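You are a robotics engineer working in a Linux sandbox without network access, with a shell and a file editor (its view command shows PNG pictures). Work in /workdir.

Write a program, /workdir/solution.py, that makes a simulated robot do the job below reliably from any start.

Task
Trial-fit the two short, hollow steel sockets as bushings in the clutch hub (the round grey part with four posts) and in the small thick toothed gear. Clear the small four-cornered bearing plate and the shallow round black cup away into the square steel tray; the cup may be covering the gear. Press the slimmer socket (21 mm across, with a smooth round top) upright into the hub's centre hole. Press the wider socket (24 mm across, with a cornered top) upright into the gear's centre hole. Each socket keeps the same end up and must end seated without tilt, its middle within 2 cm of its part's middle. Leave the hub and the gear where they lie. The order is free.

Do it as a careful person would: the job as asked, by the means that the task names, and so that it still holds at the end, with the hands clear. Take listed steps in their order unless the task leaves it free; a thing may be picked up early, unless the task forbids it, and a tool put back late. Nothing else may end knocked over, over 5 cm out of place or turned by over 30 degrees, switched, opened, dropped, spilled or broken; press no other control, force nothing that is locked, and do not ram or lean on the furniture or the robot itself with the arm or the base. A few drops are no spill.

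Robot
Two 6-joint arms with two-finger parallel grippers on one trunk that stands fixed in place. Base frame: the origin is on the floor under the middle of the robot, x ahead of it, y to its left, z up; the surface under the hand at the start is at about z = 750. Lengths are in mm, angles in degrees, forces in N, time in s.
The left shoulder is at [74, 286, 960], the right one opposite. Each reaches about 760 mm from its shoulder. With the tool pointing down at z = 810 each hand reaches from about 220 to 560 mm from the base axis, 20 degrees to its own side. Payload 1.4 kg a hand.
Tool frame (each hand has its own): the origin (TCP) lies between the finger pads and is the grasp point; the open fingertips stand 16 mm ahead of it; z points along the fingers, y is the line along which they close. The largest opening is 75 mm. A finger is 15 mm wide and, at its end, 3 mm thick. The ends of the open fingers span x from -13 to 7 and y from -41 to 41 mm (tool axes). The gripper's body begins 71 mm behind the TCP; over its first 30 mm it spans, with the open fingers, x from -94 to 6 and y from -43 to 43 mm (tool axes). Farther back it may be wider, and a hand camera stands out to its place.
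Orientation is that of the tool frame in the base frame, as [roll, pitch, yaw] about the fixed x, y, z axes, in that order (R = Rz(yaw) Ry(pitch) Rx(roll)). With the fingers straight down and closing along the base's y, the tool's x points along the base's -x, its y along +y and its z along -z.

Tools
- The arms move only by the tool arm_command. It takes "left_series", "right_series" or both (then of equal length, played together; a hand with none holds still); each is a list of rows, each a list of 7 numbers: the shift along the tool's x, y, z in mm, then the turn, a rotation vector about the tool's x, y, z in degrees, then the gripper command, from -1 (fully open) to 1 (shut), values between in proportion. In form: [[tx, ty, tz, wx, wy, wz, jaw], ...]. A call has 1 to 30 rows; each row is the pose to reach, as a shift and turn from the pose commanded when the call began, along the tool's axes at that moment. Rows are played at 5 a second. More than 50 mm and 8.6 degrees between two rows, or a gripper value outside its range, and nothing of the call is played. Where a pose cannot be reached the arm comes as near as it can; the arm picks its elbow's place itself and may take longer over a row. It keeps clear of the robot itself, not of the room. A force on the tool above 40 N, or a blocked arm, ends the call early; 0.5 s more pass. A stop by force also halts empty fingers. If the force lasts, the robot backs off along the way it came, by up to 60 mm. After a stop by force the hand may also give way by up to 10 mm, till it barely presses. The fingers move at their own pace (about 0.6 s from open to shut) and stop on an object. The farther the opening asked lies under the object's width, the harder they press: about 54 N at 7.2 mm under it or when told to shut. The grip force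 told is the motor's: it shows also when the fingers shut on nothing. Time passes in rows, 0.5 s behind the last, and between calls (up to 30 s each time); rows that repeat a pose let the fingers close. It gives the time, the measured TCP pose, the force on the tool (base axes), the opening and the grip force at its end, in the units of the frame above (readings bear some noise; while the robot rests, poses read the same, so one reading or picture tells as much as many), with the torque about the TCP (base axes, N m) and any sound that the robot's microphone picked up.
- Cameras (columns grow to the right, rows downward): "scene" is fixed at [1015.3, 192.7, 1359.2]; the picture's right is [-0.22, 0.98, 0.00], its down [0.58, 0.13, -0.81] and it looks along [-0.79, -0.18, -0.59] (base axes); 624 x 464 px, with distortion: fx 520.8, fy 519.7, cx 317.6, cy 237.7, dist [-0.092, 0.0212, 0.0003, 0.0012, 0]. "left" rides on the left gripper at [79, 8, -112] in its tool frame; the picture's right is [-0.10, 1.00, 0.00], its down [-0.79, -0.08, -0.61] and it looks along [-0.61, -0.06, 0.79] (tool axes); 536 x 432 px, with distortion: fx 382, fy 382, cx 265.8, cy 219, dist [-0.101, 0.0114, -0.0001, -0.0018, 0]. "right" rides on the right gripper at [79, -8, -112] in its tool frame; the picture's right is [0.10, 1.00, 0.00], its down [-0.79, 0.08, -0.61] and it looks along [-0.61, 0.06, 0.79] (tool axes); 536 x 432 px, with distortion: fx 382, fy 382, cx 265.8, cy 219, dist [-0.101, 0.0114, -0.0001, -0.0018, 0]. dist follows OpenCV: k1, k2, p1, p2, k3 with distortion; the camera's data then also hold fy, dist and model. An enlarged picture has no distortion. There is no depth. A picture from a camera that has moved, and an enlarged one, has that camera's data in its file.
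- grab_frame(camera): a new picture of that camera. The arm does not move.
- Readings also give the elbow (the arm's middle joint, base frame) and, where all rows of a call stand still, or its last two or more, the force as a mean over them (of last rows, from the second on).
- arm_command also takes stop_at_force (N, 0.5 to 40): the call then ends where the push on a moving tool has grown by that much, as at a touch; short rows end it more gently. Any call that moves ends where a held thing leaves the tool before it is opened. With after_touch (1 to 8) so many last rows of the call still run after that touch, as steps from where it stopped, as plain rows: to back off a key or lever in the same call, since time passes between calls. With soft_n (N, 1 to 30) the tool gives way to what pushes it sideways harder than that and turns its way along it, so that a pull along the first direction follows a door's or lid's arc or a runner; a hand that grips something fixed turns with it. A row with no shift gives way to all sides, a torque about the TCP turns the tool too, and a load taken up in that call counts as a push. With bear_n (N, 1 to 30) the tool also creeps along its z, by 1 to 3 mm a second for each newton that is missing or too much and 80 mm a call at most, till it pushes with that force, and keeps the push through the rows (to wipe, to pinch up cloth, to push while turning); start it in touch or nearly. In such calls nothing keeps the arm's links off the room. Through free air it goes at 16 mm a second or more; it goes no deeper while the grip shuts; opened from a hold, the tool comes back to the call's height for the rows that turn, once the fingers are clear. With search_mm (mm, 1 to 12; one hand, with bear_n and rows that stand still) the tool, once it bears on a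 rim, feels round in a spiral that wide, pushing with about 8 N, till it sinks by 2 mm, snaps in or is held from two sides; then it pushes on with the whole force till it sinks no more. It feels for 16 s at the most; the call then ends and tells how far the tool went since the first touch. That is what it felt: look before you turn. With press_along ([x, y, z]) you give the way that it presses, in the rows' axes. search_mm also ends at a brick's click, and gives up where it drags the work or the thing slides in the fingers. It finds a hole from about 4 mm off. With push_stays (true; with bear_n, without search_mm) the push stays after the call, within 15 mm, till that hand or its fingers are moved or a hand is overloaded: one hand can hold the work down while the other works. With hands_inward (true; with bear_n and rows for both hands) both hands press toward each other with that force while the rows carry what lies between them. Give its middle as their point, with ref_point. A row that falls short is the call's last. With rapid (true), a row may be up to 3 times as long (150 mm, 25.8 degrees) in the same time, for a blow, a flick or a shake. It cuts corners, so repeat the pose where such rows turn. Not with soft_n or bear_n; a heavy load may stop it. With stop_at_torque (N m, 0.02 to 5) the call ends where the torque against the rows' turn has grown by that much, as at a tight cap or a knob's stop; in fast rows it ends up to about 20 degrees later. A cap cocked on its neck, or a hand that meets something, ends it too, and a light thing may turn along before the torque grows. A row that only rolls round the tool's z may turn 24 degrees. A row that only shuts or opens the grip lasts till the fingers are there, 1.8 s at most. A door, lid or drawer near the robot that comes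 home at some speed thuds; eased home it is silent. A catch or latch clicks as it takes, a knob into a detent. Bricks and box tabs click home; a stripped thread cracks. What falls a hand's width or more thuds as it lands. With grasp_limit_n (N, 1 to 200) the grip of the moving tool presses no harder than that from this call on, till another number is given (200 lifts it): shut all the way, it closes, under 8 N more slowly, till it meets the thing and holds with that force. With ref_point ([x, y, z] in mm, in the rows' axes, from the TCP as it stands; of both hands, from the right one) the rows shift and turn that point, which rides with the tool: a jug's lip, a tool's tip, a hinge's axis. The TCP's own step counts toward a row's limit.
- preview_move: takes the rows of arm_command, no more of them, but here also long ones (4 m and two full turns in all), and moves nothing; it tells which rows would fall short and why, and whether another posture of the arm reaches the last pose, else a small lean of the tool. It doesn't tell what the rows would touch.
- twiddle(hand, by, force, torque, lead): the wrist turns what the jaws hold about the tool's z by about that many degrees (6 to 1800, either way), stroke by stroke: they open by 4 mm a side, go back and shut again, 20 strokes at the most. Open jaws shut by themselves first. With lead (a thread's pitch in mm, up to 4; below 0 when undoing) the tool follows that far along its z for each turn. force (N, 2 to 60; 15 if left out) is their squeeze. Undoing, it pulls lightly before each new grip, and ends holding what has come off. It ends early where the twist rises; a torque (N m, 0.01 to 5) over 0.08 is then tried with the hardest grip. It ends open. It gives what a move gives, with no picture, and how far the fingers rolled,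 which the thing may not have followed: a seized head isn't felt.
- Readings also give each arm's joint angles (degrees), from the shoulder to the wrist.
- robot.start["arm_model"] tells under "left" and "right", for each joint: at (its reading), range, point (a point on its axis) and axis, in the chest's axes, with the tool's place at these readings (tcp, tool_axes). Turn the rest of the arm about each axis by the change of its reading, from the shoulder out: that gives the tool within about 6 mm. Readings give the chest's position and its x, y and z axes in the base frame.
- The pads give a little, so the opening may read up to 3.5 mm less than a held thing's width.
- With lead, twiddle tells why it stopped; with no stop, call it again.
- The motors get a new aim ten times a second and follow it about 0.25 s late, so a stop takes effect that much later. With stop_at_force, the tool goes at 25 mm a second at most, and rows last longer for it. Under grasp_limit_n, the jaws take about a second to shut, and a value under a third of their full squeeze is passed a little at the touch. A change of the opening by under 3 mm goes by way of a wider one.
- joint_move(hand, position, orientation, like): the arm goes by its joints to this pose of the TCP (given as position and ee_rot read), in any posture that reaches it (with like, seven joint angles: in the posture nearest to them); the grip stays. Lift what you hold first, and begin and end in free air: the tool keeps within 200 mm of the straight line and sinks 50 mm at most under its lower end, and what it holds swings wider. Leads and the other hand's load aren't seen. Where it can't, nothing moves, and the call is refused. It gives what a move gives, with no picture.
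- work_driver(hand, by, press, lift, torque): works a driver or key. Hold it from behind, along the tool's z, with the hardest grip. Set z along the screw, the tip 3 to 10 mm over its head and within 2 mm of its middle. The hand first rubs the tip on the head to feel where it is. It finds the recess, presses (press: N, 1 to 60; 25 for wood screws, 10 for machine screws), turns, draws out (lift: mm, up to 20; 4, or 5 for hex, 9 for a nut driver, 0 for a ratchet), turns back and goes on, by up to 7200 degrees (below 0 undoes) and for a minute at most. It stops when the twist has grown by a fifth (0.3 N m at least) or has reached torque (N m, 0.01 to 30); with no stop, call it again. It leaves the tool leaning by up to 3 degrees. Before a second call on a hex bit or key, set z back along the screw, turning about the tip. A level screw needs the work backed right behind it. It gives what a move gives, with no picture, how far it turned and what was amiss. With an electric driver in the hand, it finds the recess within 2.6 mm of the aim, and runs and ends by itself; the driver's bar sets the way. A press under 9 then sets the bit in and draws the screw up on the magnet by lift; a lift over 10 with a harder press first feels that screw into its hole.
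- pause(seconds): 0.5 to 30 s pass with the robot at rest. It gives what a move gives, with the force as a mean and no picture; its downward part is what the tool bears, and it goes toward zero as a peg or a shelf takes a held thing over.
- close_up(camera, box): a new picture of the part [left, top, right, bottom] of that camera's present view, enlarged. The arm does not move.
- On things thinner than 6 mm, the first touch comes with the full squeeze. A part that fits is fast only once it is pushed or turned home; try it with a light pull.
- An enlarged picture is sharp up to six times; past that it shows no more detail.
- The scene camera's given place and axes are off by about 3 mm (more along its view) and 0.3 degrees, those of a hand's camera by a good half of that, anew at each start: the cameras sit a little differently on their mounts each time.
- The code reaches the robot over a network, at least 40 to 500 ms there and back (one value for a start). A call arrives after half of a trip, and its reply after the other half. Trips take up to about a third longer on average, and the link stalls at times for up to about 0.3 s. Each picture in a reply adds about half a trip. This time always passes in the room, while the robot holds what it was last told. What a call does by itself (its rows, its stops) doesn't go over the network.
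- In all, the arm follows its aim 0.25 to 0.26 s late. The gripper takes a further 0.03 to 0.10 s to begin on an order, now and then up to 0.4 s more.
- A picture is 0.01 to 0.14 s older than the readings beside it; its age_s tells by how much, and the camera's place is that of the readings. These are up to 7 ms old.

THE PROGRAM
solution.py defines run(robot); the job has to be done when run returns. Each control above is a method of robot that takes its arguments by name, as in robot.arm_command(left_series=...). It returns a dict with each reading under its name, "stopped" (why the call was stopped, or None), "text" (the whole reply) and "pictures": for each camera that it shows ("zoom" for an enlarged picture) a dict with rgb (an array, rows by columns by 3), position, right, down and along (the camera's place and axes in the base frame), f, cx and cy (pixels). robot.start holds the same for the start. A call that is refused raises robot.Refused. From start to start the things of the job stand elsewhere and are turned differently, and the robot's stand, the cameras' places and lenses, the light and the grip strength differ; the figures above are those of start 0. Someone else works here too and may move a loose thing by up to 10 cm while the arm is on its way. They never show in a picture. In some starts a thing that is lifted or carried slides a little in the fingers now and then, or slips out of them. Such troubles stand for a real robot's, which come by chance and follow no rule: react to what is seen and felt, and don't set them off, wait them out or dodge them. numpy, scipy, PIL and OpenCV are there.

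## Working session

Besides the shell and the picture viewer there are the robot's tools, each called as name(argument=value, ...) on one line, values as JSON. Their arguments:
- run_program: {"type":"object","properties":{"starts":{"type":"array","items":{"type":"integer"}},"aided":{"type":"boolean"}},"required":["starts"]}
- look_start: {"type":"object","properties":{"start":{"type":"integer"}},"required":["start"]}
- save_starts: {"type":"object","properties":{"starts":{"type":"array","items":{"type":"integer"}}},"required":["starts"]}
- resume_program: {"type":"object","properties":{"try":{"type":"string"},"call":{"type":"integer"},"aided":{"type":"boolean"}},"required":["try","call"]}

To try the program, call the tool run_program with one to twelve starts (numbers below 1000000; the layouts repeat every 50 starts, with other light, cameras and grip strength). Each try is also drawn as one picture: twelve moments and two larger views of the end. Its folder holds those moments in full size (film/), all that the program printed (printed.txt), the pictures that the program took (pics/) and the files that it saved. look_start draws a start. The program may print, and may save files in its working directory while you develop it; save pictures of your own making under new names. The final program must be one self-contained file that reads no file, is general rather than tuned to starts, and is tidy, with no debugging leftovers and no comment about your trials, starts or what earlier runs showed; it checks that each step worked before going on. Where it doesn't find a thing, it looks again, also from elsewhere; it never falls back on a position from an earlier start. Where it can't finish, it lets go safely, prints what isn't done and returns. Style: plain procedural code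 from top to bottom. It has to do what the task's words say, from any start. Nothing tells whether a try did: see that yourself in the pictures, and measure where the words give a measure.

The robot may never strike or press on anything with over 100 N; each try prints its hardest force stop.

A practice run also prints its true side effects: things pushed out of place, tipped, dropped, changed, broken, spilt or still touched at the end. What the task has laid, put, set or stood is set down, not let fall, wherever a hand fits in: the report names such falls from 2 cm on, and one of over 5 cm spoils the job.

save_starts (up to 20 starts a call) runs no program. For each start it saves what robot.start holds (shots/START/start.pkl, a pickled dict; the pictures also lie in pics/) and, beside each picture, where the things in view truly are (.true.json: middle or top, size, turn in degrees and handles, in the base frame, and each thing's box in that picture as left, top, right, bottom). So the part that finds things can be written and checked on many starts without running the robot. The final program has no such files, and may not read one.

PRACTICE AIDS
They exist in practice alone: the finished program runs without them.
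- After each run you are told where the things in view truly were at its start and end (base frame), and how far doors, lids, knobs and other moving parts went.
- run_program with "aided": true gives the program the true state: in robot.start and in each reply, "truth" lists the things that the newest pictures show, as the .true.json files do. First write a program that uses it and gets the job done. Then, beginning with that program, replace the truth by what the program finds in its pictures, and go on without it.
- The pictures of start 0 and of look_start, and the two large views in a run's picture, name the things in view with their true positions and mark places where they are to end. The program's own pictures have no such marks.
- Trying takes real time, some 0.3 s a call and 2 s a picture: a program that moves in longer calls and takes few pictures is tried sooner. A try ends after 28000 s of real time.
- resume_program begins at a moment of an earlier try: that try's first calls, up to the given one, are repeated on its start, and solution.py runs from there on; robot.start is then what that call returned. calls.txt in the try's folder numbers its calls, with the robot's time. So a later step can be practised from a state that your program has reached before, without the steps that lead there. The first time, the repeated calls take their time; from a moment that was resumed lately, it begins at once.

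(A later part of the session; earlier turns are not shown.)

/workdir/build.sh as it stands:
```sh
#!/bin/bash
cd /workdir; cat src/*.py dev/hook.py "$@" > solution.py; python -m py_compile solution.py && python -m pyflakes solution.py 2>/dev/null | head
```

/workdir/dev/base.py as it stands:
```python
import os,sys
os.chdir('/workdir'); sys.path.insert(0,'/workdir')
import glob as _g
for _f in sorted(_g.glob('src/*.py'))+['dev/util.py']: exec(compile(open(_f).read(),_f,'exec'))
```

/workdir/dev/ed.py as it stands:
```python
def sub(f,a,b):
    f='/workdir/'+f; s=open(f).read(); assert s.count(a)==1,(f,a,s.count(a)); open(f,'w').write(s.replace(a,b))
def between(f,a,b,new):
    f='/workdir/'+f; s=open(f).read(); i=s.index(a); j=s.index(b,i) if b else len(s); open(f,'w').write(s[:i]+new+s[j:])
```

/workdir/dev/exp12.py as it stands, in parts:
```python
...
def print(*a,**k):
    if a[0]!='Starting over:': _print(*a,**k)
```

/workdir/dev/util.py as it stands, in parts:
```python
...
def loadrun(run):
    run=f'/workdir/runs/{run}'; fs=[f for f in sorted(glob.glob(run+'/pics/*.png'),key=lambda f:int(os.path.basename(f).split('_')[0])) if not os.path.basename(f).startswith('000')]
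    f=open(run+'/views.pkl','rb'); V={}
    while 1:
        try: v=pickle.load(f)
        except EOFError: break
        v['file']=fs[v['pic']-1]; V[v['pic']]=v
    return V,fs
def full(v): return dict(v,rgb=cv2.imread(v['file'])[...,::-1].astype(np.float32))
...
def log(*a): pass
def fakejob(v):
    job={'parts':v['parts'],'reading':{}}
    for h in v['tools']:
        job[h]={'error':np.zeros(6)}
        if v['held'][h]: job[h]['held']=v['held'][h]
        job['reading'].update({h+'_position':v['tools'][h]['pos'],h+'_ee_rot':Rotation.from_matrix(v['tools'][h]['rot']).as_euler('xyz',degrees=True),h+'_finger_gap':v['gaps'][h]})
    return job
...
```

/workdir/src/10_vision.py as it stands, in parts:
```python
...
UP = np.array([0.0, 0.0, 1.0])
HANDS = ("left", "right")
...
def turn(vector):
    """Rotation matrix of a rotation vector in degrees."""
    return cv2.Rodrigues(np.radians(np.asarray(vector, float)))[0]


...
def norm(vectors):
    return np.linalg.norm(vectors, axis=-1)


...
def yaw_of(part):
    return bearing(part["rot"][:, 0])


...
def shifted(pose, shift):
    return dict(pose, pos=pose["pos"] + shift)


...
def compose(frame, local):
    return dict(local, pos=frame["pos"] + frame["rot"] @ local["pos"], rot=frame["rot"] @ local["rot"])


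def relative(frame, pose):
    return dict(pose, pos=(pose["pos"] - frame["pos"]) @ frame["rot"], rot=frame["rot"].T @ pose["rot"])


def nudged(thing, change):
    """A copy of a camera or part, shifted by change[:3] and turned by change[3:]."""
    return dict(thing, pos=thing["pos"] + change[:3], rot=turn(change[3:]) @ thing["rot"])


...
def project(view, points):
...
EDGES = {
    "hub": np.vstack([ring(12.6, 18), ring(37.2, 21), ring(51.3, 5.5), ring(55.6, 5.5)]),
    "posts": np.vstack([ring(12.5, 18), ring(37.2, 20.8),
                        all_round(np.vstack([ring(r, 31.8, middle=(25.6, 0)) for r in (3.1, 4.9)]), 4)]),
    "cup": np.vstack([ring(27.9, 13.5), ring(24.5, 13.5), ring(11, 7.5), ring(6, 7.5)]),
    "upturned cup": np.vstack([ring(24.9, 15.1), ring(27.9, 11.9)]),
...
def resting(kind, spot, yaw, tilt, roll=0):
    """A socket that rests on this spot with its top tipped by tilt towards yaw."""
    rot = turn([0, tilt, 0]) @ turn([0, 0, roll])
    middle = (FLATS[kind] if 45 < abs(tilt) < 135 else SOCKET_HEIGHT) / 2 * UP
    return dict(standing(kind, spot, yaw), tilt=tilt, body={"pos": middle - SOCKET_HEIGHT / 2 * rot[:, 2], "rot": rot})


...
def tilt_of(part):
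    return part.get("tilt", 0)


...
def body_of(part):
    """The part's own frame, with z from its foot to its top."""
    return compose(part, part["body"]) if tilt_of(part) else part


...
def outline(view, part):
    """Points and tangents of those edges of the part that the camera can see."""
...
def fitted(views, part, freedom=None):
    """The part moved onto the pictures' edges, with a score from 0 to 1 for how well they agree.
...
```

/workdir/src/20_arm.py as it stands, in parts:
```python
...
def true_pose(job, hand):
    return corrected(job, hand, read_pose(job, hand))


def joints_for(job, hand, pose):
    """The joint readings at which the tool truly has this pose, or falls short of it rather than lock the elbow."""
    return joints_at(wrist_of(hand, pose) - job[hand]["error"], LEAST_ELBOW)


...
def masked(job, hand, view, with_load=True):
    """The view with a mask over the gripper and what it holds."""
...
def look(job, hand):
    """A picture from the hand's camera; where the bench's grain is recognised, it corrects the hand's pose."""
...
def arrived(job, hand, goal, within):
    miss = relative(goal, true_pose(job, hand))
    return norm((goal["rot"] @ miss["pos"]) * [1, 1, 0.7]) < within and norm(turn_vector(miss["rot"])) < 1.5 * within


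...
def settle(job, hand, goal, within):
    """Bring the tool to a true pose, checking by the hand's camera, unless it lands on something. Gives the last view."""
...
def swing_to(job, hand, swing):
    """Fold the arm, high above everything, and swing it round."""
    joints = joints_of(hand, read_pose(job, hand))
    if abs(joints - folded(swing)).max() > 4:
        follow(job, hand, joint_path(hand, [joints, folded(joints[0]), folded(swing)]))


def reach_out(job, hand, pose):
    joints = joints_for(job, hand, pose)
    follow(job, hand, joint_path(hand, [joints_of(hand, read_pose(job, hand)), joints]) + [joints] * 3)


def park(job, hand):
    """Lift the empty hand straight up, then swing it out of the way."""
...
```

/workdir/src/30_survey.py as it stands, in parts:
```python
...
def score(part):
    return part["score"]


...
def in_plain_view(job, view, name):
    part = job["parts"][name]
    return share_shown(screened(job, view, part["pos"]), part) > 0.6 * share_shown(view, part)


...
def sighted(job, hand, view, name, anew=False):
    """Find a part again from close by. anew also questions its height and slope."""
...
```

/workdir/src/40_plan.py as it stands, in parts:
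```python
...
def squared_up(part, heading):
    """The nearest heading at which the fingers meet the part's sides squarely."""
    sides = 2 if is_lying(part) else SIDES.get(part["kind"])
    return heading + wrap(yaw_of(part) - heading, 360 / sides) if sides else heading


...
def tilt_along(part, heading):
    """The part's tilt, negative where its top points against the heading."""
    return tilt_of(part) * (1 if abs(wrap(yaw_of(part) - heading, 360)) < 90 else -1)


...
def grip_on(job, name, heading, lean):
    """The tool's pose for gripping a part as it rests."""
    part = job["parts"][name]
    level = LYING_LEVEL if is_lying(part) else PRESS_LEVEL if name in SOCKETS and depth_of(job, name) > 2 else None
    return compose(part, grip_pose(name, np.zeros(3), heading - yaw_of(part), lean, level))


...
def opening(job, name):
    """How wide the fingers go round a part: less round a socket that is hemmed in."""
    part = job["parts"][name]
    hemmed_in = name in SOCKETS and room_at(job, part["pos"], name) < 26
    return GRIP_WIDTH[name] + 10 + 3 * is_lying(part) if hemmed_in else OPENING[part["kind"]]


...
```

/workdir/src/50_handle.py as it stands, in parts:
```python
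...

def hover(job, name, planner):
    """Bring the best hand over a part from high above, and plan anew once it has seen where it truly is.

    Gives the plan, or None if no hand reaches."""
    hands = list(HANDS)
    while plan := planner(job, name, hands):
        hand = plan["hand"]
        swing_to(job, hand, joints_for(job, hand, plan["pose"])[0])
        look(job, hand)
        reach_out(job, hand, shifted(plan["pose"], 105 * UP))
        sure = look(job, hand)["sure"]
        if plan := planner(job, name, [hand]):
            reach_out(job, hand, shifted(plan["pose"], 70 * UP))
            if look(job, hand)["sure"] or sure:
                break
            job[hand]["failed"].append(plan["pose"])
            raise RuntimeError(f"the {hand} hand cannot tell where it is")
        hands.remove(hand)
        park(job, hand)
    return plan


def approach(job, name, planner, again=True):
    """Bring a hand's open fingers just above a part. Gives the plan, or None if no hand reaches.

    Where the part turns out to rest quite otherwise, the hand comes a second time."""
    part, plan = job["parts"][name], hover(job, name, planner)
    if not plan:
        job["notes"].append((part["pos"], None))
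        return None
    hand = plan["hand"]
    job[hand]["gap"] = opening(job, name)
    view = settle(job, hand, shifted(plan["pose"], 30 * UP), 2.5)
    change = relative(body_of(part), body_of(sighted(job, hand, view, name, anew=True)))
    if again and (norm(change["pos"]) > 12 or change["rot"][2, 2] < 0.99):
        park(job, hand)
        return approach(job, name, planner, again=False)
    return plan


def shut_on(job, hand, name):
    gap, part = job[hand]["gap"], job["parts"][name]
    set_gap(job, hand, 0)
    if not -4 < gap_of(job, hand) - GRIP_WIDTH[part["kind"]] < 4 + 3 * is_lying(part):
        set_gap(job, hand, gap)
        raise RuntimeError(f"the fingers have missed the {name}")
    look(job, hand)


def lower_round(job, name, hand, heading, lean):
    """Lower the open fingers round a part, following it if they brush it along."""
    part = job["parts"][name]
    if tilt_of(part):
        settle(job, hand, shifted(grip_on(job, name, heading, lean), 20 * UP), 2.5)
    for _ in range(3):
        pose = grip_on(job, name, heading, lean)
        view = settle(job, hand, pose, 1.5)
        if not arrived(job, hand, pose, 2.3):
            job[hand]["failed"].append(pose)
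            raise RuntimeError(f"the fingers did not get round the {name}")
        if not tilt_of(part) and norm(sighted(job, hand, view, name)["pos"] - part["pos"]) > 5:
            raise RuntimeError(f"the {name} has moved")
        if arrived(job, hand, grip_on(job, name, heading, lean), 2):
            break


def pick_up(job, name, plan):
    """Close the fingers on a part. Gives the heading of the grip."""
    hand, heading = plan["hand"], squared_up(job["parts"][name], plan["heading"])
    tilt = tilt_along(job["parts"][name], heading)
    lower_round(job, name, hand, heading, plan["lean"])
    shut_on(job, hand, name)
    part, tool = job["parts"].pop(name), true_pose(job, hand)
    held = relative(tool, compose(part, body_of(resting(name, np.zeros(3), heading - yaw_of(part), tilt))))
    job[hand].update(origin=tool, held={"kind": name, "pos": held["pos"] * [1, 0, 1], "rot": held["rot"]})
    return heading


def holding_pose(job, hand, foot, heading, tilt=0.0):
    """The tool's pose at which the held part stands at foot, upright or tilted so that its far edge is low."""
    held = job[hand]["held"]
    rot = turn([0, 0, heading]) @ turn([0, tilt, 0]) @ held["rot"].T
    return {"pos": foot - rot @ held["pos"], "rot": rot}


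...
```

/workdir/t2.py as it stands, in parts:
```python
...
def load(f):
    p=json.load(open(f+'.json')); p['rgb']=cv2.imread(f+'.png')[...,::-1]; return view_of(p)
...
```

View /workdir/v/a.png

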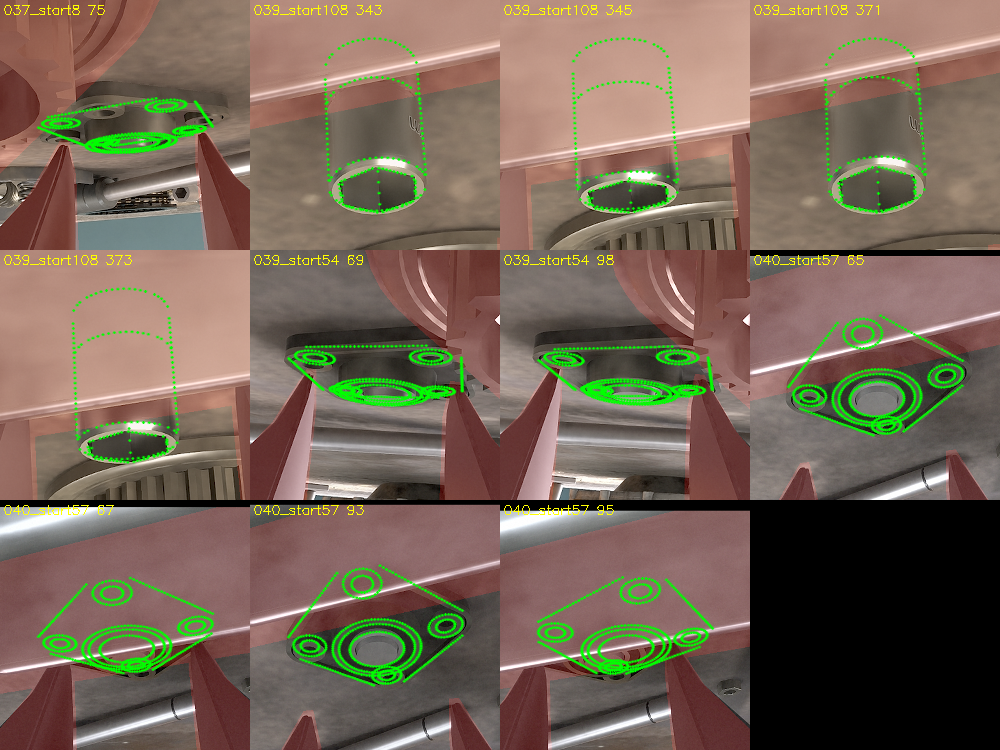

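```bash
cd /workdir && cat > /tmp/e.py <<'E'
exec(open('/workdir/dev/ed.py').read())
f='src/50_handle.py'
between(f,'def hover(','def shut_on(','''def hover(job, name, planner):
    """Bring the best hand over a part from high above, and plan anew once it has seen where it truly is.

    Gives the plan, or None if no hand reaches. Its grip counts as failed until the part is held."""
    hands = list(HANDS)
    while plan := planner(job, name, hands):
        hand = plan["hand"]
        swing_to(job, hand, joints_for(job, hand, plan["pose"])[0])
        look(job, hand)
        reach_out(job, hand, shifted(plan["pose"], 105 * UP))
        sure = look(job, hand)["sure"]
        if plan := planner(job, name, [hand]):
            job[hand]["failed"].append(plan.get("grip", plan["pose"]))
            reach_out(job, hand, shifted(plan["pose"], 70 * UP))
            if not (look(job, hand)["sure"] or sure):
                raise RuntimeError(f"the {hand} hand cannot tell where it is")
            break
        hands.remove(hand)
        park(job, hand)
    return plan


def approach(job, name, planner, again=True):
    """Bring a hand's open fingers just above a part. Gives the plan, or None if no hand reaches.

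    Where the part turns out to rest quite otherwise, the hand comes a second time."""
    part, plan = job["parts"][name], hover(job, name, planner)
    if not plan:
        job["notes"].append((part["pos"], None))
        return None
    hand = plan["hand"]
    job[hand]["gap"] = opening(job, name)
    view = settle(job, hand, shifted(plan["pose"], 30 * UP), 2.5)
    if not in_plain_view(job, view, name):
        view = settle(job, hand, shifted(plan["pose"], 70 * UP), 2.5)
    change = relative(body_of(part), body_of(sighted(job, hand, view, name, anew=True)))
    if again and (norm(change["pos"]) > 12 or change["rot"][2, 2] < 0.99):
        park(job, hand)
        return approach(job, name, planner, again=False)
    return plan


''')
between(f,'def lower_round(','def holding_pose(','''def lower_round(job, name, hand, heading, lean):
    """Lower the open fingers round a part, following it if they are seen to brush it along."""
    part, above = job["parts"][name], shifted(grip_on(job, name, heading, lean), 20 * UP)
    if tilt_of(part):
        settle(job, hand, above, 2.5)
    for _ in range(3):
        pose = grip_on(job, name, heading, lean)
        view = settle(job, hand, pose, 1.5)
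        if not arrived(job, hand, pose, 2.3):
            raise RuntimeError(f"the fingers did not get round the {name}")
        if tilt_of(part) or job["last resort"] or not in_plain_view(job, view, name):
            break
        if norm(sighted(job, hand, view, name)["pos"] - part["pos"]) > 5:
            raise RuntimeError(f"the {name} has moved")
        if arrived(job, hand, grip_on(job, name, heading, lean), 2):
            break


def pick_up(job, name, plan):
    """Close the fingers on a part. Gives the heading of the grip."""
    hand, heading = plan["hand"], squared_up(job["parts"][name], plan["heading"])
    tilt = tilt_along(job["parts"][name], heading)
    lower_round(job, name, hand, heading, plan["lean"])
    shut_on(job, hand, name)
    part, tool = job["parts"].pop(name), true_pose(job, hand)
    held = relative(tool, compose(part, body_of(resting(name, np.zeros(3), heading - yaw_of(part), tilt))))
    job[hand].update(origin=tool, held={"kind": name, "pos": held["pos"] * [1, 0, 1], "rot": held["rot"]})
    job[hand]["failed"].pop()
    return heading


'''.replace('''    part, above = job["parts"][name], shifted(grip_on(job, name, heading, lean), 20 * UP)
    if tilt_of(part):
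        settle(job, hand, above, 2.5)
''','''    part = job["parts"][name]
    if tilt_of(part):
        settle(job, hand, shifted(grip_on(job, name, heading, lean), 20 * UP), 2.5)
'''))
sub(f,'''    job[hand]["failed"].append(plan["pose"])
    plate =''','''    plate =''')
E
python /tmp/e.py; cat dev/exp13.py dev/exp12.py; ./build.sh
```

```text
# practice only: drop each socket once or twice during the carry
MOST_TRIES=6
ORDER=('cup','plate'); DROP={'cup':2,'plate':2,'slim':0,'wide':0}; ST={}
_carry=carry; _play=play
def carry(job,hand,goal):
    name=job[hand]['held']['kind']
    if sys._getframe(1).f_code.co_name in('press_in','clear_away') and DROP[name]:
        rng=np.random.default_rng(int(abs(goal['pos'].sum())*1000)); DROP[name]-=1
        if name in SOCKETS:
            straight(job,hand,shifted(true_pose(job,hand),30*UP))
            straight(job,hand,nudged(true_pose(job,hand),np.r_[15,0,0,turn([0,0,rng.uniform(0,360)])@[42,0,0]])); ST['n']=0
        else: ST['n']=int(rng.uniform(14,12+norm((goal['pos']-true_pose(job,hand)['pos'])[:2])/9))
    try: return _carry(job,hand,goal)
    finally: ST.pop('n',None)
def play(job,hand,rows,touching=False):
    if 'n' in ST:
        if ST['n']<len(rows):
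            k=ST.pop('n'); rows=list(rows)+[rows[-1]]*9
            series=[[float(v) for v in r]+[1.0 if i<k else -0.3] for i,r in enumerate(rows[:k+4])]
            job['reading']=job['robot'].arm_command(**{hand+'_series':series})
            try: straight(job,hand,shifted(true_pose(job,hand),UP))
            except RuntimeError: pass
            job[hand]['gap']=50; job[hand].pop('held')
            raise RuntimeError('test drop')
        ST['n']-=len(rows)
    return _play(job,hand,rows,touching)
_survey=survey
def survey(job):
    _survey(job); P=job['parts']
    s=' | '.join('%s true %s t%d seen %s'%(n[0],np.array(TR[n]['centre'],int),TR[n]['tilt'],(P[n]['pos'].astype(int),tilt_of(P[n])) if n in P else None) for n in SOCKETS if n in TR).replace('array','')
    for n in CLEARED:
        if n in TR and not (in_tray(job,n) and TR[n]['centre'][2]<763): log('SURVEY',n,np.array(TR[n]['centre'],int),TR[n]['tilt'],'seen',(middle_of(P[n]).round(),round(np.degrees(np.arccos(min(1,P[n]['rot'][2,2]))))) if n in P else None)
_is_done=is_done
def is_done(job,name):
    if name in SOCKETS: return DROP[name]==0 and TR[name]['tilt']<5
    return _is_done(job,name)
_print=print
def print(*a,**k):
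    if a[0]!='Starting over:': _print(*a,**k)
# practice only: drop each socket once or twice during the carry
MOST_TRIES=6
DROP={'cup':2,'plate':2,'slim':1,'wide':1}; ST={}
_carry=carry; _play=play
def carry(job,hand,goal):
    name=job[hand]['held']['kind']
    if sys._getframe(1).f_code.co_name in('press_in','clear_away') and DROP[name]:
        rng=np.random.default_rng(int(abs(goal['pos'].sum())*1000)); DROP[name]-=1
        if name in SOCKETS:
            straight(job,hand,shifted(true_pose(job,hand),30*UP))
            straight(job,hand,nudged(true_pose(job,hand),np.r_[15,0,0,turn([0,0,rng.uniform(0,360)])@[42,0,0]])); ST['n']=0
        else: ST['n']=int(rng.uniform(14,12+norm((goal['pos']-true_pose(job,hand)['pos'])[:2])/9))
    try: return _carry(job,hand,goal)
    finally: ST.pop('n',None)
def play(job,hand,rows,touching=False):
    if 'n' in ST:
        if ST['n']<len(rows):
            k=ST.pop('n'); rows=list(rows)+[rows[-1]]*9
            series=[[float(v) for v in r]+[1.0 if i<k else -0.3] for i,r in enumerate(rows[:k+4])]
            job['reading']=job['robot'].arm_command(**{hand+'_series':series})
            try: straight(job,hand,shifted(true_pose(job,hand),UP))
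            except RuntimeError: pass
            job[hand]['gap']=50; job[hand].pop('held')
            raise RuntimeError('test drop')
        ST['n']-=len(rows)
    return _play(job,hand,rows,touching)
_survey=survey
def survey(job):
    _survey(job); P=job['parts']
    s=' | '.join('%s true %s t%d seen %s'%(n[0],np.array(TR[n]['centre'],int),TR[n]['tilt'],(P[n]['pos'].astype(int),tilt_of(P[n])) if n in P else None) for n in SOCKETS if n in TR).replace('array','')
    log('SURVEY',s)
    for n in CLEARED:
        if n in TR and not (in_tray(job,n) and TR[n]['centre'][2]<763): log('SURVEY',n,np.array(TR[n]['centre'],int),TR[n]['tilt'],'seen',(middle_of(P[n]).round(),round(np.degrees(np.arccos(min(1,P[n]['rot'][2,2]))))) if n in P else None)
_is_done=is_done
def is_done(job,name):
    if name in SOCKETS: return DROP[name]==0 and TR[name]['tilt']<5
    return _is_done(job,name)
_print=print
def print(*a,**k):
    if a[0]!='Starting over:': _print(*a,**k)
```

run_program(starts=[57,63,64,65,66,67,68,69], aided=true)

```text
start 57: the program ran to its end; ended at 567 s after 349 calls; force stops 0; side effects: none; picture: runs/041_start57/film.png
truly, at the start (base frame, mm): clutch lifter plate middle [637.0, 196.0, 756.0], turned -93.0 degrees; steel soaking tray middle [499.0, 249.0, 770.0], turned -90.0 degrees; socket middle [349.0, 199.0, 764.0], turned -142.0 degrees; clutch hub middle [560.0, 80.0, 766.0], turned -90.0 degrees; oil spinner cup middle [460.0, -60.0, 772.0], turned -90.0 degrees; socket middle [538.0, -130.0, 764.0], turned -48.0 degrees; primary drive gear middle [460.0, -60.0, 757.0], turned -90.0 degrees; wire brush middle [365.0, -420.0, 770.0], turned 88.0 degrees; blue plastic scraper middle [474.0, -394.0, 761.0], turned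 85.0 degrees; low round stool middle [666.0, 403.0, 833.0], turned -90.0 degrees; used clutch spring middle [688.0, -57.0, 762.0], turned -123.0 degrees; used clutch spring middle [698.0, -41.0, 762.0], turned -123.0 degrees
truly, at the end (base frame, mm): clutch lifter plate middle [540.0, 214.0, 760.0], turned -82.0 degrees; steel soaking tray middle [500.0, 249.0, 770.0], turned -90.0 degrees; socket middle [560.0, 79.0, 768.0], turned -134.0 degrees; clutch hub middle [560.0, 79.0, 766.0], turned -89.0 degrees; oil spinner cup middle [464.0, 250.0, 761.0], turned -55.0 degrees; socket middle [460.0, -61.0, 765.0], turned -50.0 degrees; primary drive gear middle [460.0, -60.0, 757.0], turned -92.0 degrees; wire brush middle [365.0, -420.0, 770.0], turned 88.0 degrees; oily grey rag middle [390.0, -700.0, 758.0], its own corners [[451.0, -623.0, 751.0], [485.0, -712.0, 751.0], [361.0, -806.0, 751.0], [301.0, -689.0, 749.0]], 72% lying open; blue plastic scraper middle [474.0, -394.0, 761.0], turned 85.0 degrees
All done.
real 1073 s, cpu 191, calls 349, pics 213

start 63: the program ran to its end; ended at 603 s after 348 calls; force stops 0; side effects: none; picture: runs/041_start63/film.png
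truly, at the start (base frame, mm): clutch lifter plate middle [650.0, -31.0, 756.0], turned -90.0 degrees; steel soaking tray middle [425.0, 262.0, 770.0], turned -50.0 degrees; socket middle [516.0, 67.0, 764.0], turned -39.0 degrees; clutch hub middle [512.0, -23.0, 766.0], turned -98.0 degrees; oil spinner cup middle [460.0, -160.0, 772.0], turned -90.0 degrees; socket middle [386.0, -128.0, 764.0], turned 153.0 degrees; primary drive gear middle [460.0, -160.0, 757.0], turned -90.0 degrees; wire brush middle [365.0, -520.0, 770.0], turned 88.0 degrees; used clutch spring middle [688.0, -157.0, 762.0], turned -123.0 degrees; low round stool middle [666.0, 303.0, 833.0], turned -90.0 degrees; used clutch spring middle [698.0, -141.0, 762.0], turned -123.0 degrees; used clutch spring middle [708.0, -125.0, 762.0], turned -123.0 degrees
truly, at the end (base frame, mm): clutch lifter plate middle [419.0, 210.0, 760.0], turned -71.0 degrees; steel soaking tray middle [425.0, 262.0, 770.0], turned -50.0 degrees; socket middle [511.0, -22.0, 768.0], turned -8.0 degrees; clutch hub middle [511.0, -22.0, 766.0], turned -98.0 degrees; oil spinner cup middle [476.0, 260.0, 761.0], turned -47.0 degrees; socket middle [461.0, -160.0, 765.0], turned 124.0 degrees; primary drive gear middle [461.0, -160.0, 757.0], turned -91.0 degrees; wire brush middle [365.0, -520.0, 770.0], turned 88.0 degrees; blue plastic scraper middle [474.0, -494.0, 761.0], turned 85.0 degrees; oily grey rag middle [390.0, -800.0, 758.0], its own corners [[451.0, -723.0, 751.0], [485.0, -812.0, 751.0], [361.0, -906.0, 751.0], [301.0, -789.0, 749.0]], 72% lying open
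All done.
real 1124 s, cpu 199, calls 348, pics 217

start 64: the program ran to its end; ended at 580 s after 369 calls; force stops 0; side effects: none; picture: runs/041_start64/film.png
truly, at the start (base frame, mm): clutch lifter plate middle [600.0, -31.0, 756.0], turned -90.0 degrees; steel soaking tray middle [375.0, 146.0, 770.0], turned -1.0 degrees; socket middle [359.0, -37.0, 764.0], turned -141.0 degrees; clutch hub middle [510.0, -20.0, 766.0], turned -90.0 degrees; oil spinner cup middle [410.0, -160.0, 772.0], turned -90.0 degrees; socket middle [383.0, -333.0, 764.0], turned 105.0 degrees; primary drive gear middle [410.0, -160.0, 757.0], turned -90.0 degrees; wire brush middle [315.0, -520.0, 770.0], turned 88.0 degrees; low round stool middle [616.0, 303.0, 833.0], turned -90.0 degrees; used clutch spring middle [638.0, -157.0, 762.0], turned -123.0 degrees
truly, at the end (base frame, mm): clutch lifter plate middle [413.0, 183.0, 760.0], turned -62.0 degrees; steel soaking tray middle [375.0, 146.0, 770.0], turned -1.0 degrees; socket middle [510.0, -20.0, 768.0], turned -135.0 degrees; clutch hub middle [510.0, -20.0, 766.0], turned -90.0 degrees; oil spinner cup middle [373.0, 109.0, 761.0], turned -43.0 degrees; socket middle [411.0, -159.0, 765.0], turned 121.0 degrees; primary drive gear middle [411.0, -160.0, 757.0], turned -92.0 degrees; wire brush middle [315.0, -520.0, 770.0], turned 88.0 degrees; blue plastic scraper middle [424.0, -494.0, 761.0], turned 85.0 degrees; oily grey rag middle [340.0, -800.0, 758.0], its own corners [[401.0, -723.0, 751.0], [435.0, -812.0, 751.0], [311.0, -906.0, 751.0], [251.0, -789.0, 749.0]], 72% lying open
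Starting over: the right arm was stopped: stopped in row 9 (right hand): the held thing left the tool; the commanded pose is now the measured one
All done.
real 1149 s, cpu 217, calls 369, pics 238

start 65: the program ran to its end; ended at 606 s after 342 calls; force stops 0; side effects: none; picture: runs/041_start65/film.png
truly, at the start (base frame, mm): clutch lifter plate middle [600.0, -31.0, 756.0], turned -90.0 degrees; steel soaking tray middle [366.0, 197.0, 770.0], turned 26.0 degrees; socket middle [309.0, 56.0, 764.0], turned -66.0 degrees; clutch hub middle [510.0, -20.0, 766.0], turned -90.0 degrees; oil spinner cup middle [410.0, -160.0, 772.0], turned -90.0 degrees; socket middle [382.0, -345.0, 764.0], turned -145.0 degrees; primary drive gear middle [410.0, -160.0, 757.0], turned -90.0 degrees; wire brush middle [315.0, -520.0, 770.0], turned 88.0 degrees; used clutch spring middle [638.0, -157.0, 762.0], turned -123.0 degrees; used clutch spring middle [648.0, -141.0, 762.0], turned -123.0 degrees; used clutch spring middle [658.0, -125.0, 762.0], turned -123.0 degrees
truly, at the end (base frame, mm): clutch lifter plate middle [348.0, 146.0, 760.0], turned -84.0 degrees; steel soaking tray middle [366.0, 197.0, 770.0], turned 26.0 degrees; socket middle [511.0, -21.0, 768.0], turned -89.0 degrees; clutch hub middle [511.0, -21.0, 766.0], turned -89.0 degrees; oil spinner cup middle [394.0, 214.0, 761.0], turned -36.0 degrees; socket middle [411.0, -160.0, 765.0], turned -109.0 degrees; primary drive gear middle [411.0, -160.0, 757.0], turned -90.0 degrees; wire brush middle [315.0, -520.0, 770.0], turned 88.0 degrees; blue plastic scraper middle [424.0, -494.0, 761.0], turned 85.0 degrees; oily grey rag middle [340.0, -800.0, 758.0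], its own corners [[401.0, -723.0, 751.0], [435.0, -812.0, 751.0], [311.0, -906.0, 751.0], [251.0, -789.0, 749.0]], 72% lying open
All done.
real 1110 s, cpu 201, calls 342, pics 217

start 66: the program ran to its end; ended at 581 s after 351 calls; force stops 0; side effects: none; picture: runs/041_start66/film.png
truly, at the start (base frame, mm): clutch lifter plate middle [600.0, 19.0, 756.0], turned -90.0 degrees; steel soaking tray middle [374.0, 274.0, 770.0], turned 166.0 degrees; socket middle [333.0, 6.0, 764.0], turned 117.0 degrees; clutch hub middle [408.0, 94.0, 766.0], turned -1.0 degrees; oil spinner cup middle [410.0, -110.0, 772.0], turned -90.0 degrees; socket middle [341.0, -218.0, 764.0], turned -101.0 degrees; primary drive gear middle [410.0, -110.0, 757.0], turned -90.0 degrees; wire brush middle [315.0, -470.0, 770.0], turned 88.0 degrees; used clutch spring middle [638.0, -107.0, 762.0], turned -123.0 degrees; low round stool middle [616.0, 353.0, 833.0], turned -90.0 degrees; blue plastic scraper middle [424.0, -444.0, 761.0], turned 85.0 degrees; used clutch spring middle [648.0, -91.0, 762.0], turned -123.0 degrees; used clutch spring middle [658.0, -75.0, 762.0], turned -123.0 degrees; small nut middle [654.0, 193.0, 752.0], turned -80.0 degrees; used clutch spring middle [690.0, -77.0, 770.0], turned -90.0 degrees
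truly, at the end (base frame, mm): clutch lifter plate middle [330.0, 248.0, 760.0], turned -41.0 degrees; steel soaking tray middle [374.0, 274.0, 770.0], turned 166.0 degrees; socket middle [409.0, 92.0, 768.0], turned 134.0 degrees; clutch hub middle [409.0, 92.0, 766.0], turned -1.0 degrees; oil spinner cup middle [406.0, 265.0, 761.0], turned -46.0 degrees; socket middle [410.0, -110.0, 765.0], turned -108.0 degrees; primary drive gear middle [410.0, -110.0, 757.0], turned -89.0 degrees; wire brush middle [315.0, -470.0, 770.0], turned 88.0 degrees; oily grey rag middle [340.0, -750.0, 758.0], its own corners [[401.0, -673.0, 751.0], [435.0, -762.0, 751.0], [311.0, -856.0, 751.0], [251.0, -739.0, 749.0]], 72% lying open; blue plastic scraper middle [424.0, -444.0, 761.0], turned 85.0 degrees
All done.
real 1089 s, cpu 195, calls 351, pics 216

start 67: the program ran to its end; ended at 1853 s after 881 calls; force stops 0; side effects: none; picture: runs/041_start67/film.png
truly, at the start (base frame, mm): clutch lifter plate middle [600.0, 19.0, 756.0], turned -90.0 degrees; steel soaking tray middle [379.0, 316.0, 770.0], turned 16.0 degrees; socket middle [336.0, 59.0, 764.0], turned 116.0 degrees; clutch hub middle [510.0, 30.0, 766.0], turned -90.0 degrees; oil spinner cup middle [410.0, -110.0, 772.0], turned -90.0 degrees; socket middle [397.0, -167.0, 764.0], turned -60.0 degrees; primary drive gear middle [410.0, -110.0, 757.0], turned -90.0 degrees; low round stool middle [616.0, 353.0, 833.0], turned -90.0 degrees; small nut middle [654.0, 193.0, 752.0], turned -80.0 degrees; wire brush middle [315.0, -470.0, 770.0], turned 88.0 degrees; used clutch spring middle [638.0, -107.0, 762.0], turned -123.0 degrees; used clutch spring middle [648.0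, -91.0, 762.0], turned -123.0 degrees; used clutch spring middle [658.0, -75.0, 762.0], turned -123.0 degrees
truly, at the end (base frame, mm): clutch lifter plate middle [354.0, 271.0, 760.0], turned -54.0 degrees; steel soaking tray middle [379.0, 316.0, 770.0], turned 16.0 degrees; socket middle [509.0, 28.0, 768.0], turned 140.0 degrees; clutch hub middle [509.0, 28.0, 766.0], turned -85.0 degrees; oil spinner cup middle [412.0, 327.0, 761.0], turned -35.0 degrees; socket middle [411.0, -110.0, 765.0], turned -107.0 degrees; primary drive gear middle [412.0, -110.0, 757.0], turned -89.0 degrees; wire brush middle [315.0, -470.0, 770.0], turned 88.0 degrees; oily grey rag middle [340.0, -750.0, 758.0], its own corners [[401.0, -673.0, 751.0], [435.0, -762.0, 751.0], [311.0, -856.0, 751.0], [251.0, -739.0, 749.0]], 72% lying open; blue plastic scraper middle [424.0, -444.0, 761.0], turned 85.0 degrees
Starting over: the tray is not where it was
Starting over: the tray is not where it was
Starting over: the tray is not where it was
Starting over: the tray is not where it was
Starting over: the tray is not where it was
Starting over: the tray is not where it was
Starting over: the tray is not where it was
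Starting over: the tray is not where it was
All done.
real 2463 s, cpu 469, calls 881, pics 539

start 68: the program ran to its end; ended at 651 s after 383 calls; force stops 0; side effects: none; picture: runs/041_start68/film.png
truly, at the start (base frame, mm): clutch lifter plate middle [650.0, 69.0, 756.0], turned -90.0 degrees; steel soaking tray middle [384.0, 276.0, 770.0], turned 15.0 degrees; socket middle [428.0, 29.0, 764.0], turned 17.0 degrees; clutch hub middle [535.0, 94.0, 766.0], turned -85.0 degrees; oil spinner cup middle [460.0, -60.0, 772.0], turned -90.0 degrees; socket middle [448.0, -252.0, 764.0], turned 127.0 degrees; primary drive gear middle [460.0, -60.0, 757.0], turned -90.0 degrees; wire brush middle [365.0, -420.0, 770.0], turned 88.0 degrees
truly, at the end (base frame, mm): clutch lifter plate middle [356.0, 232.0, 760.0], turned -51.0 degrees; steel soaking tray middle [384.0, 276.0, 770.0], turned 15.0 degrees; socket middle [537.0, 93.0, 768.0], turned 50.0 degrees; clutch hub middle [537.0, 93.0, 766.0], turned -85.0 degrees; oil spinner cup middle [415.0, 286.0, 761.0], turned -50.0 degrees; socket middle [460.0, -61.0, 765.0], turned 132.0 degrees; primary drive gear middle [460.0, -60.0, 757.0], turned -91.0 degrees; wire brush middle [365.0, -420.0, 770.0], turned 88.0 degrees; oily grey rag middle [390.0, -700.0, 758.0], its own corners [[451.0, -623.0, 751.0], [486.0, -712.0, 751.0], [361.0, -806.0, 751.0], [301.0, -689.0, 749.0]], 72% lying open; blue plastic scraper middle [474.0, -394.0, 761.0], turned 85.0 degrees
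Starting over: the plate is not where it was thought to be
All done.
real 1093 s, cpu 204, calls 383, pics 243

start 69: the program ran to its end; ended at 665 s after 399 calls; force stops 0; side effects: none; picture: runs/041_start69/film.png
truly, at the start (base frame, mm): clutch lifter plate middle [595.0, 192.0, 756.0], turned -12.0 degrees; steel soaking tray middle [432.0, 348.0, 770.0], turned 102.0 degrees; socket middle [358.0, 28.0, 764.0], turned -18.0 degrees; clutch hub middle [560.0, 80.0, 766.0], turned -90.0 degrees; oil spinner cup middle [460.0, -60.0, 772.0], turned -90.0 degrees; socket middle [473.0, -146.0, 764.0], turned -134.0 degrees; primary drive gear middle [460.0, -60.0, 757.0], turned -90.0 degrees; wire brush middle [365.0, -420.0, 770.0], turned 88.0 degrees; blue plastic scraper middle [474.0, -394.0, 761.0], turned 85.0 degrees; low round stool middle [666.0, 403.0, 833.0], turned -90.0 degrees; used clutch spring middle [688.0, -57.0, 762.0], turned -123.0 degrees; used clutch spring middle [698.0, -41.0, 762.0], turned -123.0 degrees; small nut middle [704.0, 243.0, 752.0], turned -80.0 degrees
truly, at the end (base frame, mm): clutch lifter plate middle [473.0, 320.0, 760.0], turned 2.0 degrees; steel soaking tray middle [432.0, 348.0, 770.0], turned 102.0 degrees; socket middle [560.0, 79.0, 768.0], turned -44.0 degrees; clutch hub middle [560.0, 79.0, 766.0], turned -89.0 degrees; oil spinner cup middle [396.0, 340.0, 761.0], turned -40.0 degrees; socket middle [460.0, -59.0, 765.0], turned -144.0 degrees; primary drive gear middle [460.0, -59.0, 757.0], turned -89.0 degrees; wire brush middle [365.0, -420.0, 770.0], turned 88.0 degrees; oily grey rag middle [390.0, -700.0, 758.0], its own corners [[451.0, -623.0, 751.0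], [485.0, -712.0, 751.0], [361.0, -806.0, 751.0], [301.0, -689.0, 749.0]], 72% lying open; blue plastic scraper middle [474.0, -394.0, 761.0], turned 85.0 degrees
Starting over: the plate is not where it was thought to be
All done.
real 1186 s, cpu 221, calls 399, pics 247
```

```bash
cd /workdir; grep -E "^STEP|check_tray|search tray|TRUE tray" runs/041_start67/log.txt | cut -c1-150 | head -40; grep -B3 check_tray runs/041_start67/log.txt | head -8 | cut -c1-150; for s in 68 69; do grep -E "^STEP|TROUBLE|sighted plate|TRUE plate" runs/041_start$s/log.txt | head -12 | cut -c1-130; done; grep -h check_tray runs/0{39,40,41}_*/log.txt | sed 's/array//g; s/  */ /g' | awk '{print}' | cut -c1-80 | python -c "
import sys,re
for l in sys.stdin:
    n=[float(x) for x in re.findall(r'-?\d+\.\d*',l)]
    print([round((n[i]**2+n[i+1]**2)**.5) for i in range(0,len(n),3)],end=' ')
"
```

```text
      TRUE tray [379.0, 316.0, 770.0] 16.0 0 [750.0, 790.0]
  search tray [382.8 319.1 750. ] [0. 0.] 0.99
STEP cup
  check_tray [array([13.5,  3. ,  0. ]), array([48., 15.,  0.])]
  search tray [382.9 319.  750. ] [0. 0.] 0.99
STEP cup
  check_tray [array([16.5,  4.5,  0. ]), array([48. , 10.5,  0. ])]
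  search tray [382.8 319.1 750. ] [0. 0.] 0.99
STEP cup
  check_tray [array([13.5,  3. ,  0. ]), array([48. , 10.5,  0. ])]
  search tray [382.9 319.  750. ] [0. 0.] 0.99
STEP cup
  check_tray [array([12.,  3.,  0.]), array([49.5, 10.5,  0. ])]
  search tray [382.8 319.1 750. ] [0. 0.] 0.99
STEP cup
  check_tray [array([13.5,  3. ,  0. ]), array([48. , 10.5,  0. ])]
  search tray [382.9 319.  750. ] [0. 0.] 0.99
STEP cup
  check_tray [array([13.5,  4.5,  0. ]), array([49.5, 10.5,  0. ])]
  search tray [382.9 319.1 750. ] [0. 0.] 0.99
STEP cup
  check_tray [array([16.5,  4.5,  0. ]), array([48., 15.,  0.])]
  search tray [382.9 319.  750. ] [0. 0.] 0.99
STEP cup
  check_tray [array([12.,  3.,  0.]), array([48. , 10.5,  0. ])]
  search tray [382.9 319.1 750. ] [0. 0.] 0.99
STEP cup
  check_tray [array([13.5,  3. ,  0. ]), array([1.5, 0. , 0. ])]
  search tray [382.9 319.  750. ] [0. 0.] 0.99
STEP plate
  check_tray [array([-1.5,  0. ,  0. ]), array([ 0. , -1.5,  0. ])]
  search tray [383. 319. 750.] [0. 0.] 0.99
STEP wide
  search tray [383. 319. 750.] [0. 0.] 0.99
STEP slim
  search tray [383. 319. 750.] [0. 0.] 0.99
      TRUE cup [410.0, 323.0, 806.0] -36.0 1 [799.0, 814.0]
    look pic 39 l 129 tool [409.9 326.5 824.1] [  5.4 -20.7  -1.1] shift [ 2.7  6.2 -0.3] [-0.2 -1.8  0.3]
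    zoom pic 40 scene
  check_tray [array([13.5,  3. ,  0. ]), array([48., 15.,  0.])]
--
      TRUE cup [412.0, 325.0, 807.0] -36.0 0 [799.0, 814.0]
    look pic 81 l 120 tool [410.4 327.3 822.9] [  4.7 -20.8  -0.2] shift [ 3.1  6.3 -0.7] [-0.1 -1.7  0.3]
    zoom pic 82 scene
      TRUE plate [650.0, 69.0, 756.0] -90.0 0 [750.0, 762.0]
STEP cup
STEP plate
      TRUE plate [660.0, 143.0, 756.0] -81.0 0 [750.0, 762.0]
  sighted plate [684.1  63.4 772.7] [42.6 -4.8 22.7] [7.  9.4] 0.4 yaw 51.7 0
TROUBLE the plate is not where it was thought to be
STEP plate
  sighted plate [652.1 141.7 750. ] [ 0.2 -0.1  0. ] [0. 0.] 0.76 yaw 55.4 0
  sighted plate [653.6 140.8 750. ] [ 1.5 -0.9  0. ] [0. 0.] 0.76 yaw 55.2 0
  sighted plate [653.6 140.8 750. ] [-0.  0.  0.] [0. 0.] 0.76 yaw 54.0 0
      TRUE plate [660.0, 142.0, 756.0] -82.0 0 [750.0, 762.0]
      TRUE plate [654.0, 143.0, 789.0] -82.0 2 [782.0, 796.0]
      TRUE plate [595.0, 192.0, 756.0] -12.0 0 [750.0, 762.0]
STEP cup
STEP plate
      TRUE plate [514.0, 222.0, 756.0] -10.0 0 [750.0, 762.0]
  sighted plate [594.4 204.7 780.5] [-0.6  6.7 30.5] [10.   9.2] 0.14 yaw 63.3 0
TROUBLE the plate is not where it was thought to be
STEP plate
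  sighted plate [513.7 228.8 750. ] [-0.   0.1  0. ] [0. 0.] 0.81 yaw 35.0 0
  sighted plate [513.8 228.9 750. ] [0.1 0.1 0. ] [0. 0.] 0.8 yaw 34.9 0
      TRUE plate [508.0, 223.0, 796.0] -10.0 1 [789.0, 802.0]
      TRUE plate [514.0, 222.0, 807.0] -10.0 0 [801.0, 813.0]
      TRUE plate [478.0, 316.0, 806.0] 2.0 1 [799.0, 812.0]
[2, 2] [56, 2] [74, 2] [5, 2] [125, 2] [127, 0] [0, 2] [6, 5] [55, 2] [2, 0] [2, 0] [0, 2] [116, 0] [2, 3] [115, 2] [2, 2] [2, 2] [139, 0] [2, 2] [0, 0] [4, 0] [2, 0] [2, 2] [3, 2] [0, 0] [168, 0] [39, 0] [0, 0] [2, 0] [3, 65] [3, 2] [128, 3] [124, 0] [3, 2] [2, 0] [4, 6] [17, 0] [2, 2] [19, 0] [2, 0] [14, 50] [17, 49] [14, 49] [12, 51] [14, 49] [14, 51] [17, 50] [12, 49] [14, 2] [2, 2] [14, 2] [2, 2] [2, 5] [3, 2] 
```

```bash
cd /workdir && cat > /tmp/b.py <<'E'
exec(open('/workdir/dev/base.py').read())
V,fs=loadrun('041_start67')
ims=[]
for p in (39,40):
    v=full(V[p]); part=V[p]['parts']['tray']
    im=cv2.imread(v['file']); 
    for q in project(v,outline(v,part)[0]): cv2.circle(im,tuple(np.round(q*8).astype(int)),6,(0,255,0),-1,cv2.LINE_AA,3)
    ims.append(cv2.resize(im,(624,464)))
cv2.imwrite('v/a.png',np.hstack(ims))
E
python /tmp/b.py
```

```text
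(no output)
```

View /workdir/v/a.png

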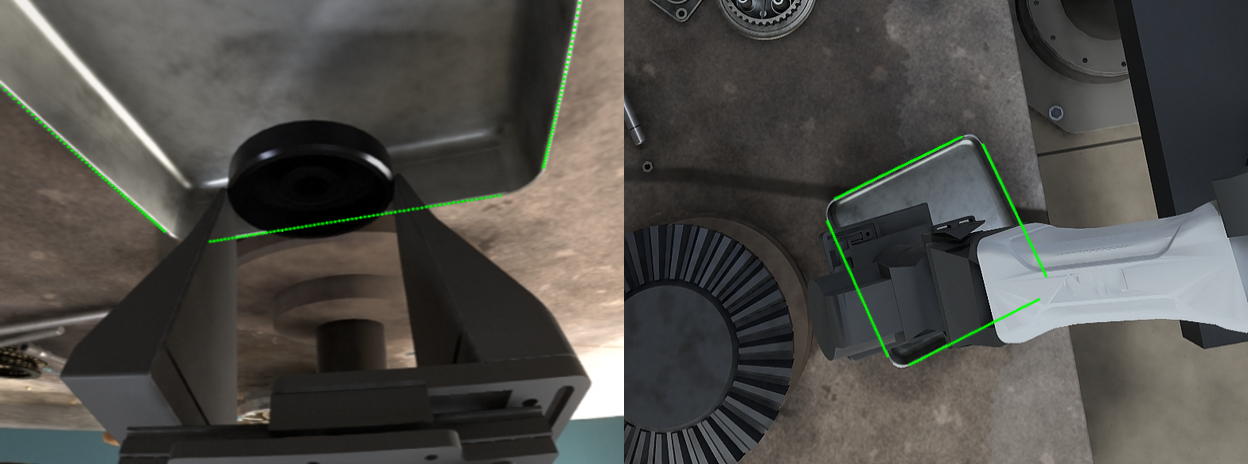

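```bash
cd /workdir && cat > /tmp/b.py <<'E'
exec(open('/workdir/dev/base.py').read())
import glob
rng=np.random.default_rng(0)
def sides(views,tray):
    E=EDGES['tray'].reshape(2,2,-1,6)
    return np.array([[score(fitted([v],dict(tray,edges=E[:,k].reshape(-1,6)),[1,1,0,0,0,0])) for k in (0,1)] for v in views])
G=[];B=[]
for run in sorted(glob.glob('runs/03[0-9]_*')+glob.glob('runs/04[01]_*')):
    run=os.path.basename(run)
    try: V,fs=loadrun(run)
    except Exception as e: continue
    for p,v in V.items():
        if 'check_tray' in v['tag']:
            h=V[p-1]; job=fakejob(h); views=[masked(job,h['tag'].split()[1],full(h)),full(v)]
            tray=v['parts']['tray']; s=sides(views,tray); G.append(s)
            if s.max(0).min()<0.5: print(run,p,s.ravel())
            for k in range(3):
                d=turn([0,0,rng.uniform(0,360)])@[rng.uniform(20,100),0,0]
                B.append(sides(views,nudged(tray,np.r_[d,0,0,rng.uniform(-10,10)])))
G=np.array(G);B=np.array(B)
for f in (lambda s:s.max(1).min(1),lambda s:s.sum(1).min(1),lambda s:s.mean((1,2)),lambda s:s[:,1].mean(1),lambda s:s.mean(2).max(1)):
    print(np.sort(f(G))[:10],np.sort(f(B))[-10:],len(G))
E
python /tmp/b.py
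```

```text
030_start19 73 [0.   0.99 0.32 0.98]
033_start1 38 [0.71 0.   0.97 0.29]
034_start28 98 [0.   0.99 0.37 0.92]
035_start28 98 [0.   0.99 0.33 0.85]
040_start62 71 [0.   0.99 0.49 0.84]
040_start62 132 [0.98 0.   0.54 0.28]
041_start64 103 [0.   0.   0.41 0.56]
041_start67 40 [0.   0.99 0.29 0.6 ]
041_start67 82 [0.   0.99 0.26 0.63]
041_start67 125 [0.   0.99 0.27 0.62]
041_start67 166 [0.   0.99 0.28 0.62]
041_start67 207 [0.   0.99 0.28 0.62]
041_start67 251 [0.   0.99 0.27 0.63]
041_start67 291 [0.   0.99 0.28 0.62]
041_start67 331 [0.   0.99 0.25 0.63]
041_start67 372 [0.   0.99 0.32 0.61]
041_start69 99 [0.   0.87 0.29 0.98]
[0.25 0.26 0.27 0.27 0.28 0.28 0.28 0.28 0.29 0.29] [0.32 0.35 0.36 0.37 0.37 0.38 0.42 0.42 0.44 0.48] 110
[0.25 0.26 0.27 0.27 0.28 0.28 0.28 0.28 0.29 0.29] [0.46 0.48 0.48 0.49 0.5  0.5  0.57 0.58 0.59 0.65] 110
[0.24 0.37 0.39 0.45 0.45 0.47 0.47 0.47 0.47 0.47] [0.39 0.4  0.4  0.4  0.41 0.43 0.43 0.44 0.48 0.52] 110
[0.41 0.44 0.44 0.44 0.45 0.45 0.45 0.45 0.45 0.47] [0.4  0.41 0.42 0.42 0.42 0.42 0.44 0.46 0.47 0.51] 110
[0.49 0.49 0.49 0.49 0.49 0.49 0.49 0.49 0.49 0.49] [0.46 0.46 0.46 0.47 0.47 0.49 0.5  0.51 0.57 0.58] 110
```

```bash
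cd /workdir && cat > /tmp/b.py <<'E'
exec(open('/workdir/dev/base.py').read())
import glob
rng=np.random.default_rng(0)
def sides(views,tray):
    E=EDGES['tray'].reshape(20,-1,6)
    return np.array([[score(fitted([v],dict(tray,edges=e),[1,1,0,0,0,0])) for e in E] for v in views]).reshape(2,2,2,5)
G=[];B=[]
for run in sorted(glob.glob('runs/03[0-9]_*')+glob.glob('runs/04[01]_*')):
    run=os.path.basename(run)
    try: V,fs=loadrun(run)
    except Exception as e: continue
    for p,v in V.items():
        if 'check_tray' in v['tag']:
            h=V[p-1]; job=fakejob(h); views=[masked(job,h['tag'].split()[1],full(h)),full(v)]
            tray=v['parts']['tray']; s=sides(views,tray); G.append(s)
            for k in range(2):
                d=turn([0,0,rng.uniform(0,360)])@[rng.uniform(20,100),0,0]
                B.append(sides(views,nudged(tray,np.r_[d,0,0,rng.uniform(-10,10)])))
G=np.array(G);B=np.array(B); pickle.dump((G,B),open('/tmp/gb.pkl','wb'))
def k2(s): return np.sort(s.transpose(0,3,1,2,4).reshape(len(s),2,-1),-1)
for f in (lambda s:s.max((1,2,4)).min(1),lambda s:k2(s)[...,-2:].mean(2).min(1),lambda s:k2(s)[...,-3:].mean((1,2)),lambda s:(s>0.8).sum((1,2,3,4))):
    print(np.sort(f(G))[:12],np.sort(f(B))[-10:],len(G))
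E
time python /tmp/b.py; python - <<'E'
import glob,re,numpy as np
for f in sorted(glob.glob('/workdir/runs/*/log.txt')):
    P=[np.array(eval(m)) for m in re.findall(r'TRUE tray (\[[^\]]*\])',open(f).read())]
    if len(P)>1 and np.abs(np.diff(P,axis=0)).max()>10: print(f,P[0],P[-1])
E
```

```text
[0.99 0.99 0.99 0.99 0.99 0.99 0.99 0.99 0.99 0.99 0.99 0.99] [0.95 0.95 0.95 0.96 0.96 0.96 0.97 0.97 0.98 0.98] 110
[0.98 0.98 0.98 0.99 0.99 0.99 0.99 0.99 0.99 0.99 0.99 0.99] [0.92 0.92 0.92 0.92 0.93 0.93 0.94 0.96 0.97 0.98] 110
[0.94 0.99 0.99 0.99 0.99 0.99 0.99 0.99 0.99 0.99 0.99 0.99] [0.88 0.88 0.88 0.9  0.91 0.92 0.93 0.94 0.97 0.98] 110
[15 15 15 17 17 17 17 17 17 17 18 18] [ 8  8  9  9  9  9  9 10 11 11] 110
/workdir/runs/026_start1/log.txt [408. 279. 770.] [438. 336. 770.]
real	2m5.781s
user	2m4.519s
sys	0m0.468s
```

```bash
cd /workdir && python - <<'E'
import pickle,numpy as np
G,B=pickle.load(open('/tmp/gb.pkl','rb'))
for t in (.8,.9,.95,.97):
    f=lambda s:(s>t).sum((1,2,3,4)); g=lambda s:(s>t).sum((1,2,4)).min(1)
    print(t,np.sort(f(G))[:12],np.sort(f(B))[-10:],np.sort(g(G))[:12],np.sort(g(B))[-10:])
E
```

```text
0.8 [15 15 15 17 17 17 17 17 17 17 18 18] [ 8  8  9  9  9  9  9 10 11 11] [2 4 4 4 4 4 5 5 5 5 5 5] [2 2 2 2 2 2 3 3 3 4]
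0.9 [15 15 15 15 16 17 17 17 17 17 17 17] [ 7  7  8  8  8  9  9  9 11 11] [2 4 4 4 4 4 4 5 5 5 5 5] [1 1 2 2 2 2 2 2 3 3]
0.95 [12 13 14 14 15 15 15 15 15 16 16 16] [ 5  6  7  7  8  8  8  9 10 10] [2 4 4 4 4 4 4 5 5 5 5 5] [0 0 1 1 1 1 1 1 2 3]
0.97 [10 11 12 12 13 13 13 14 15 15 15 15] [ 5  5  5  6  6  6  8  8  8 10] [1 3 3 4 4 4 4 4 4 4 4 5] [0 0 0 0 0 0 0 0 2 2]
```

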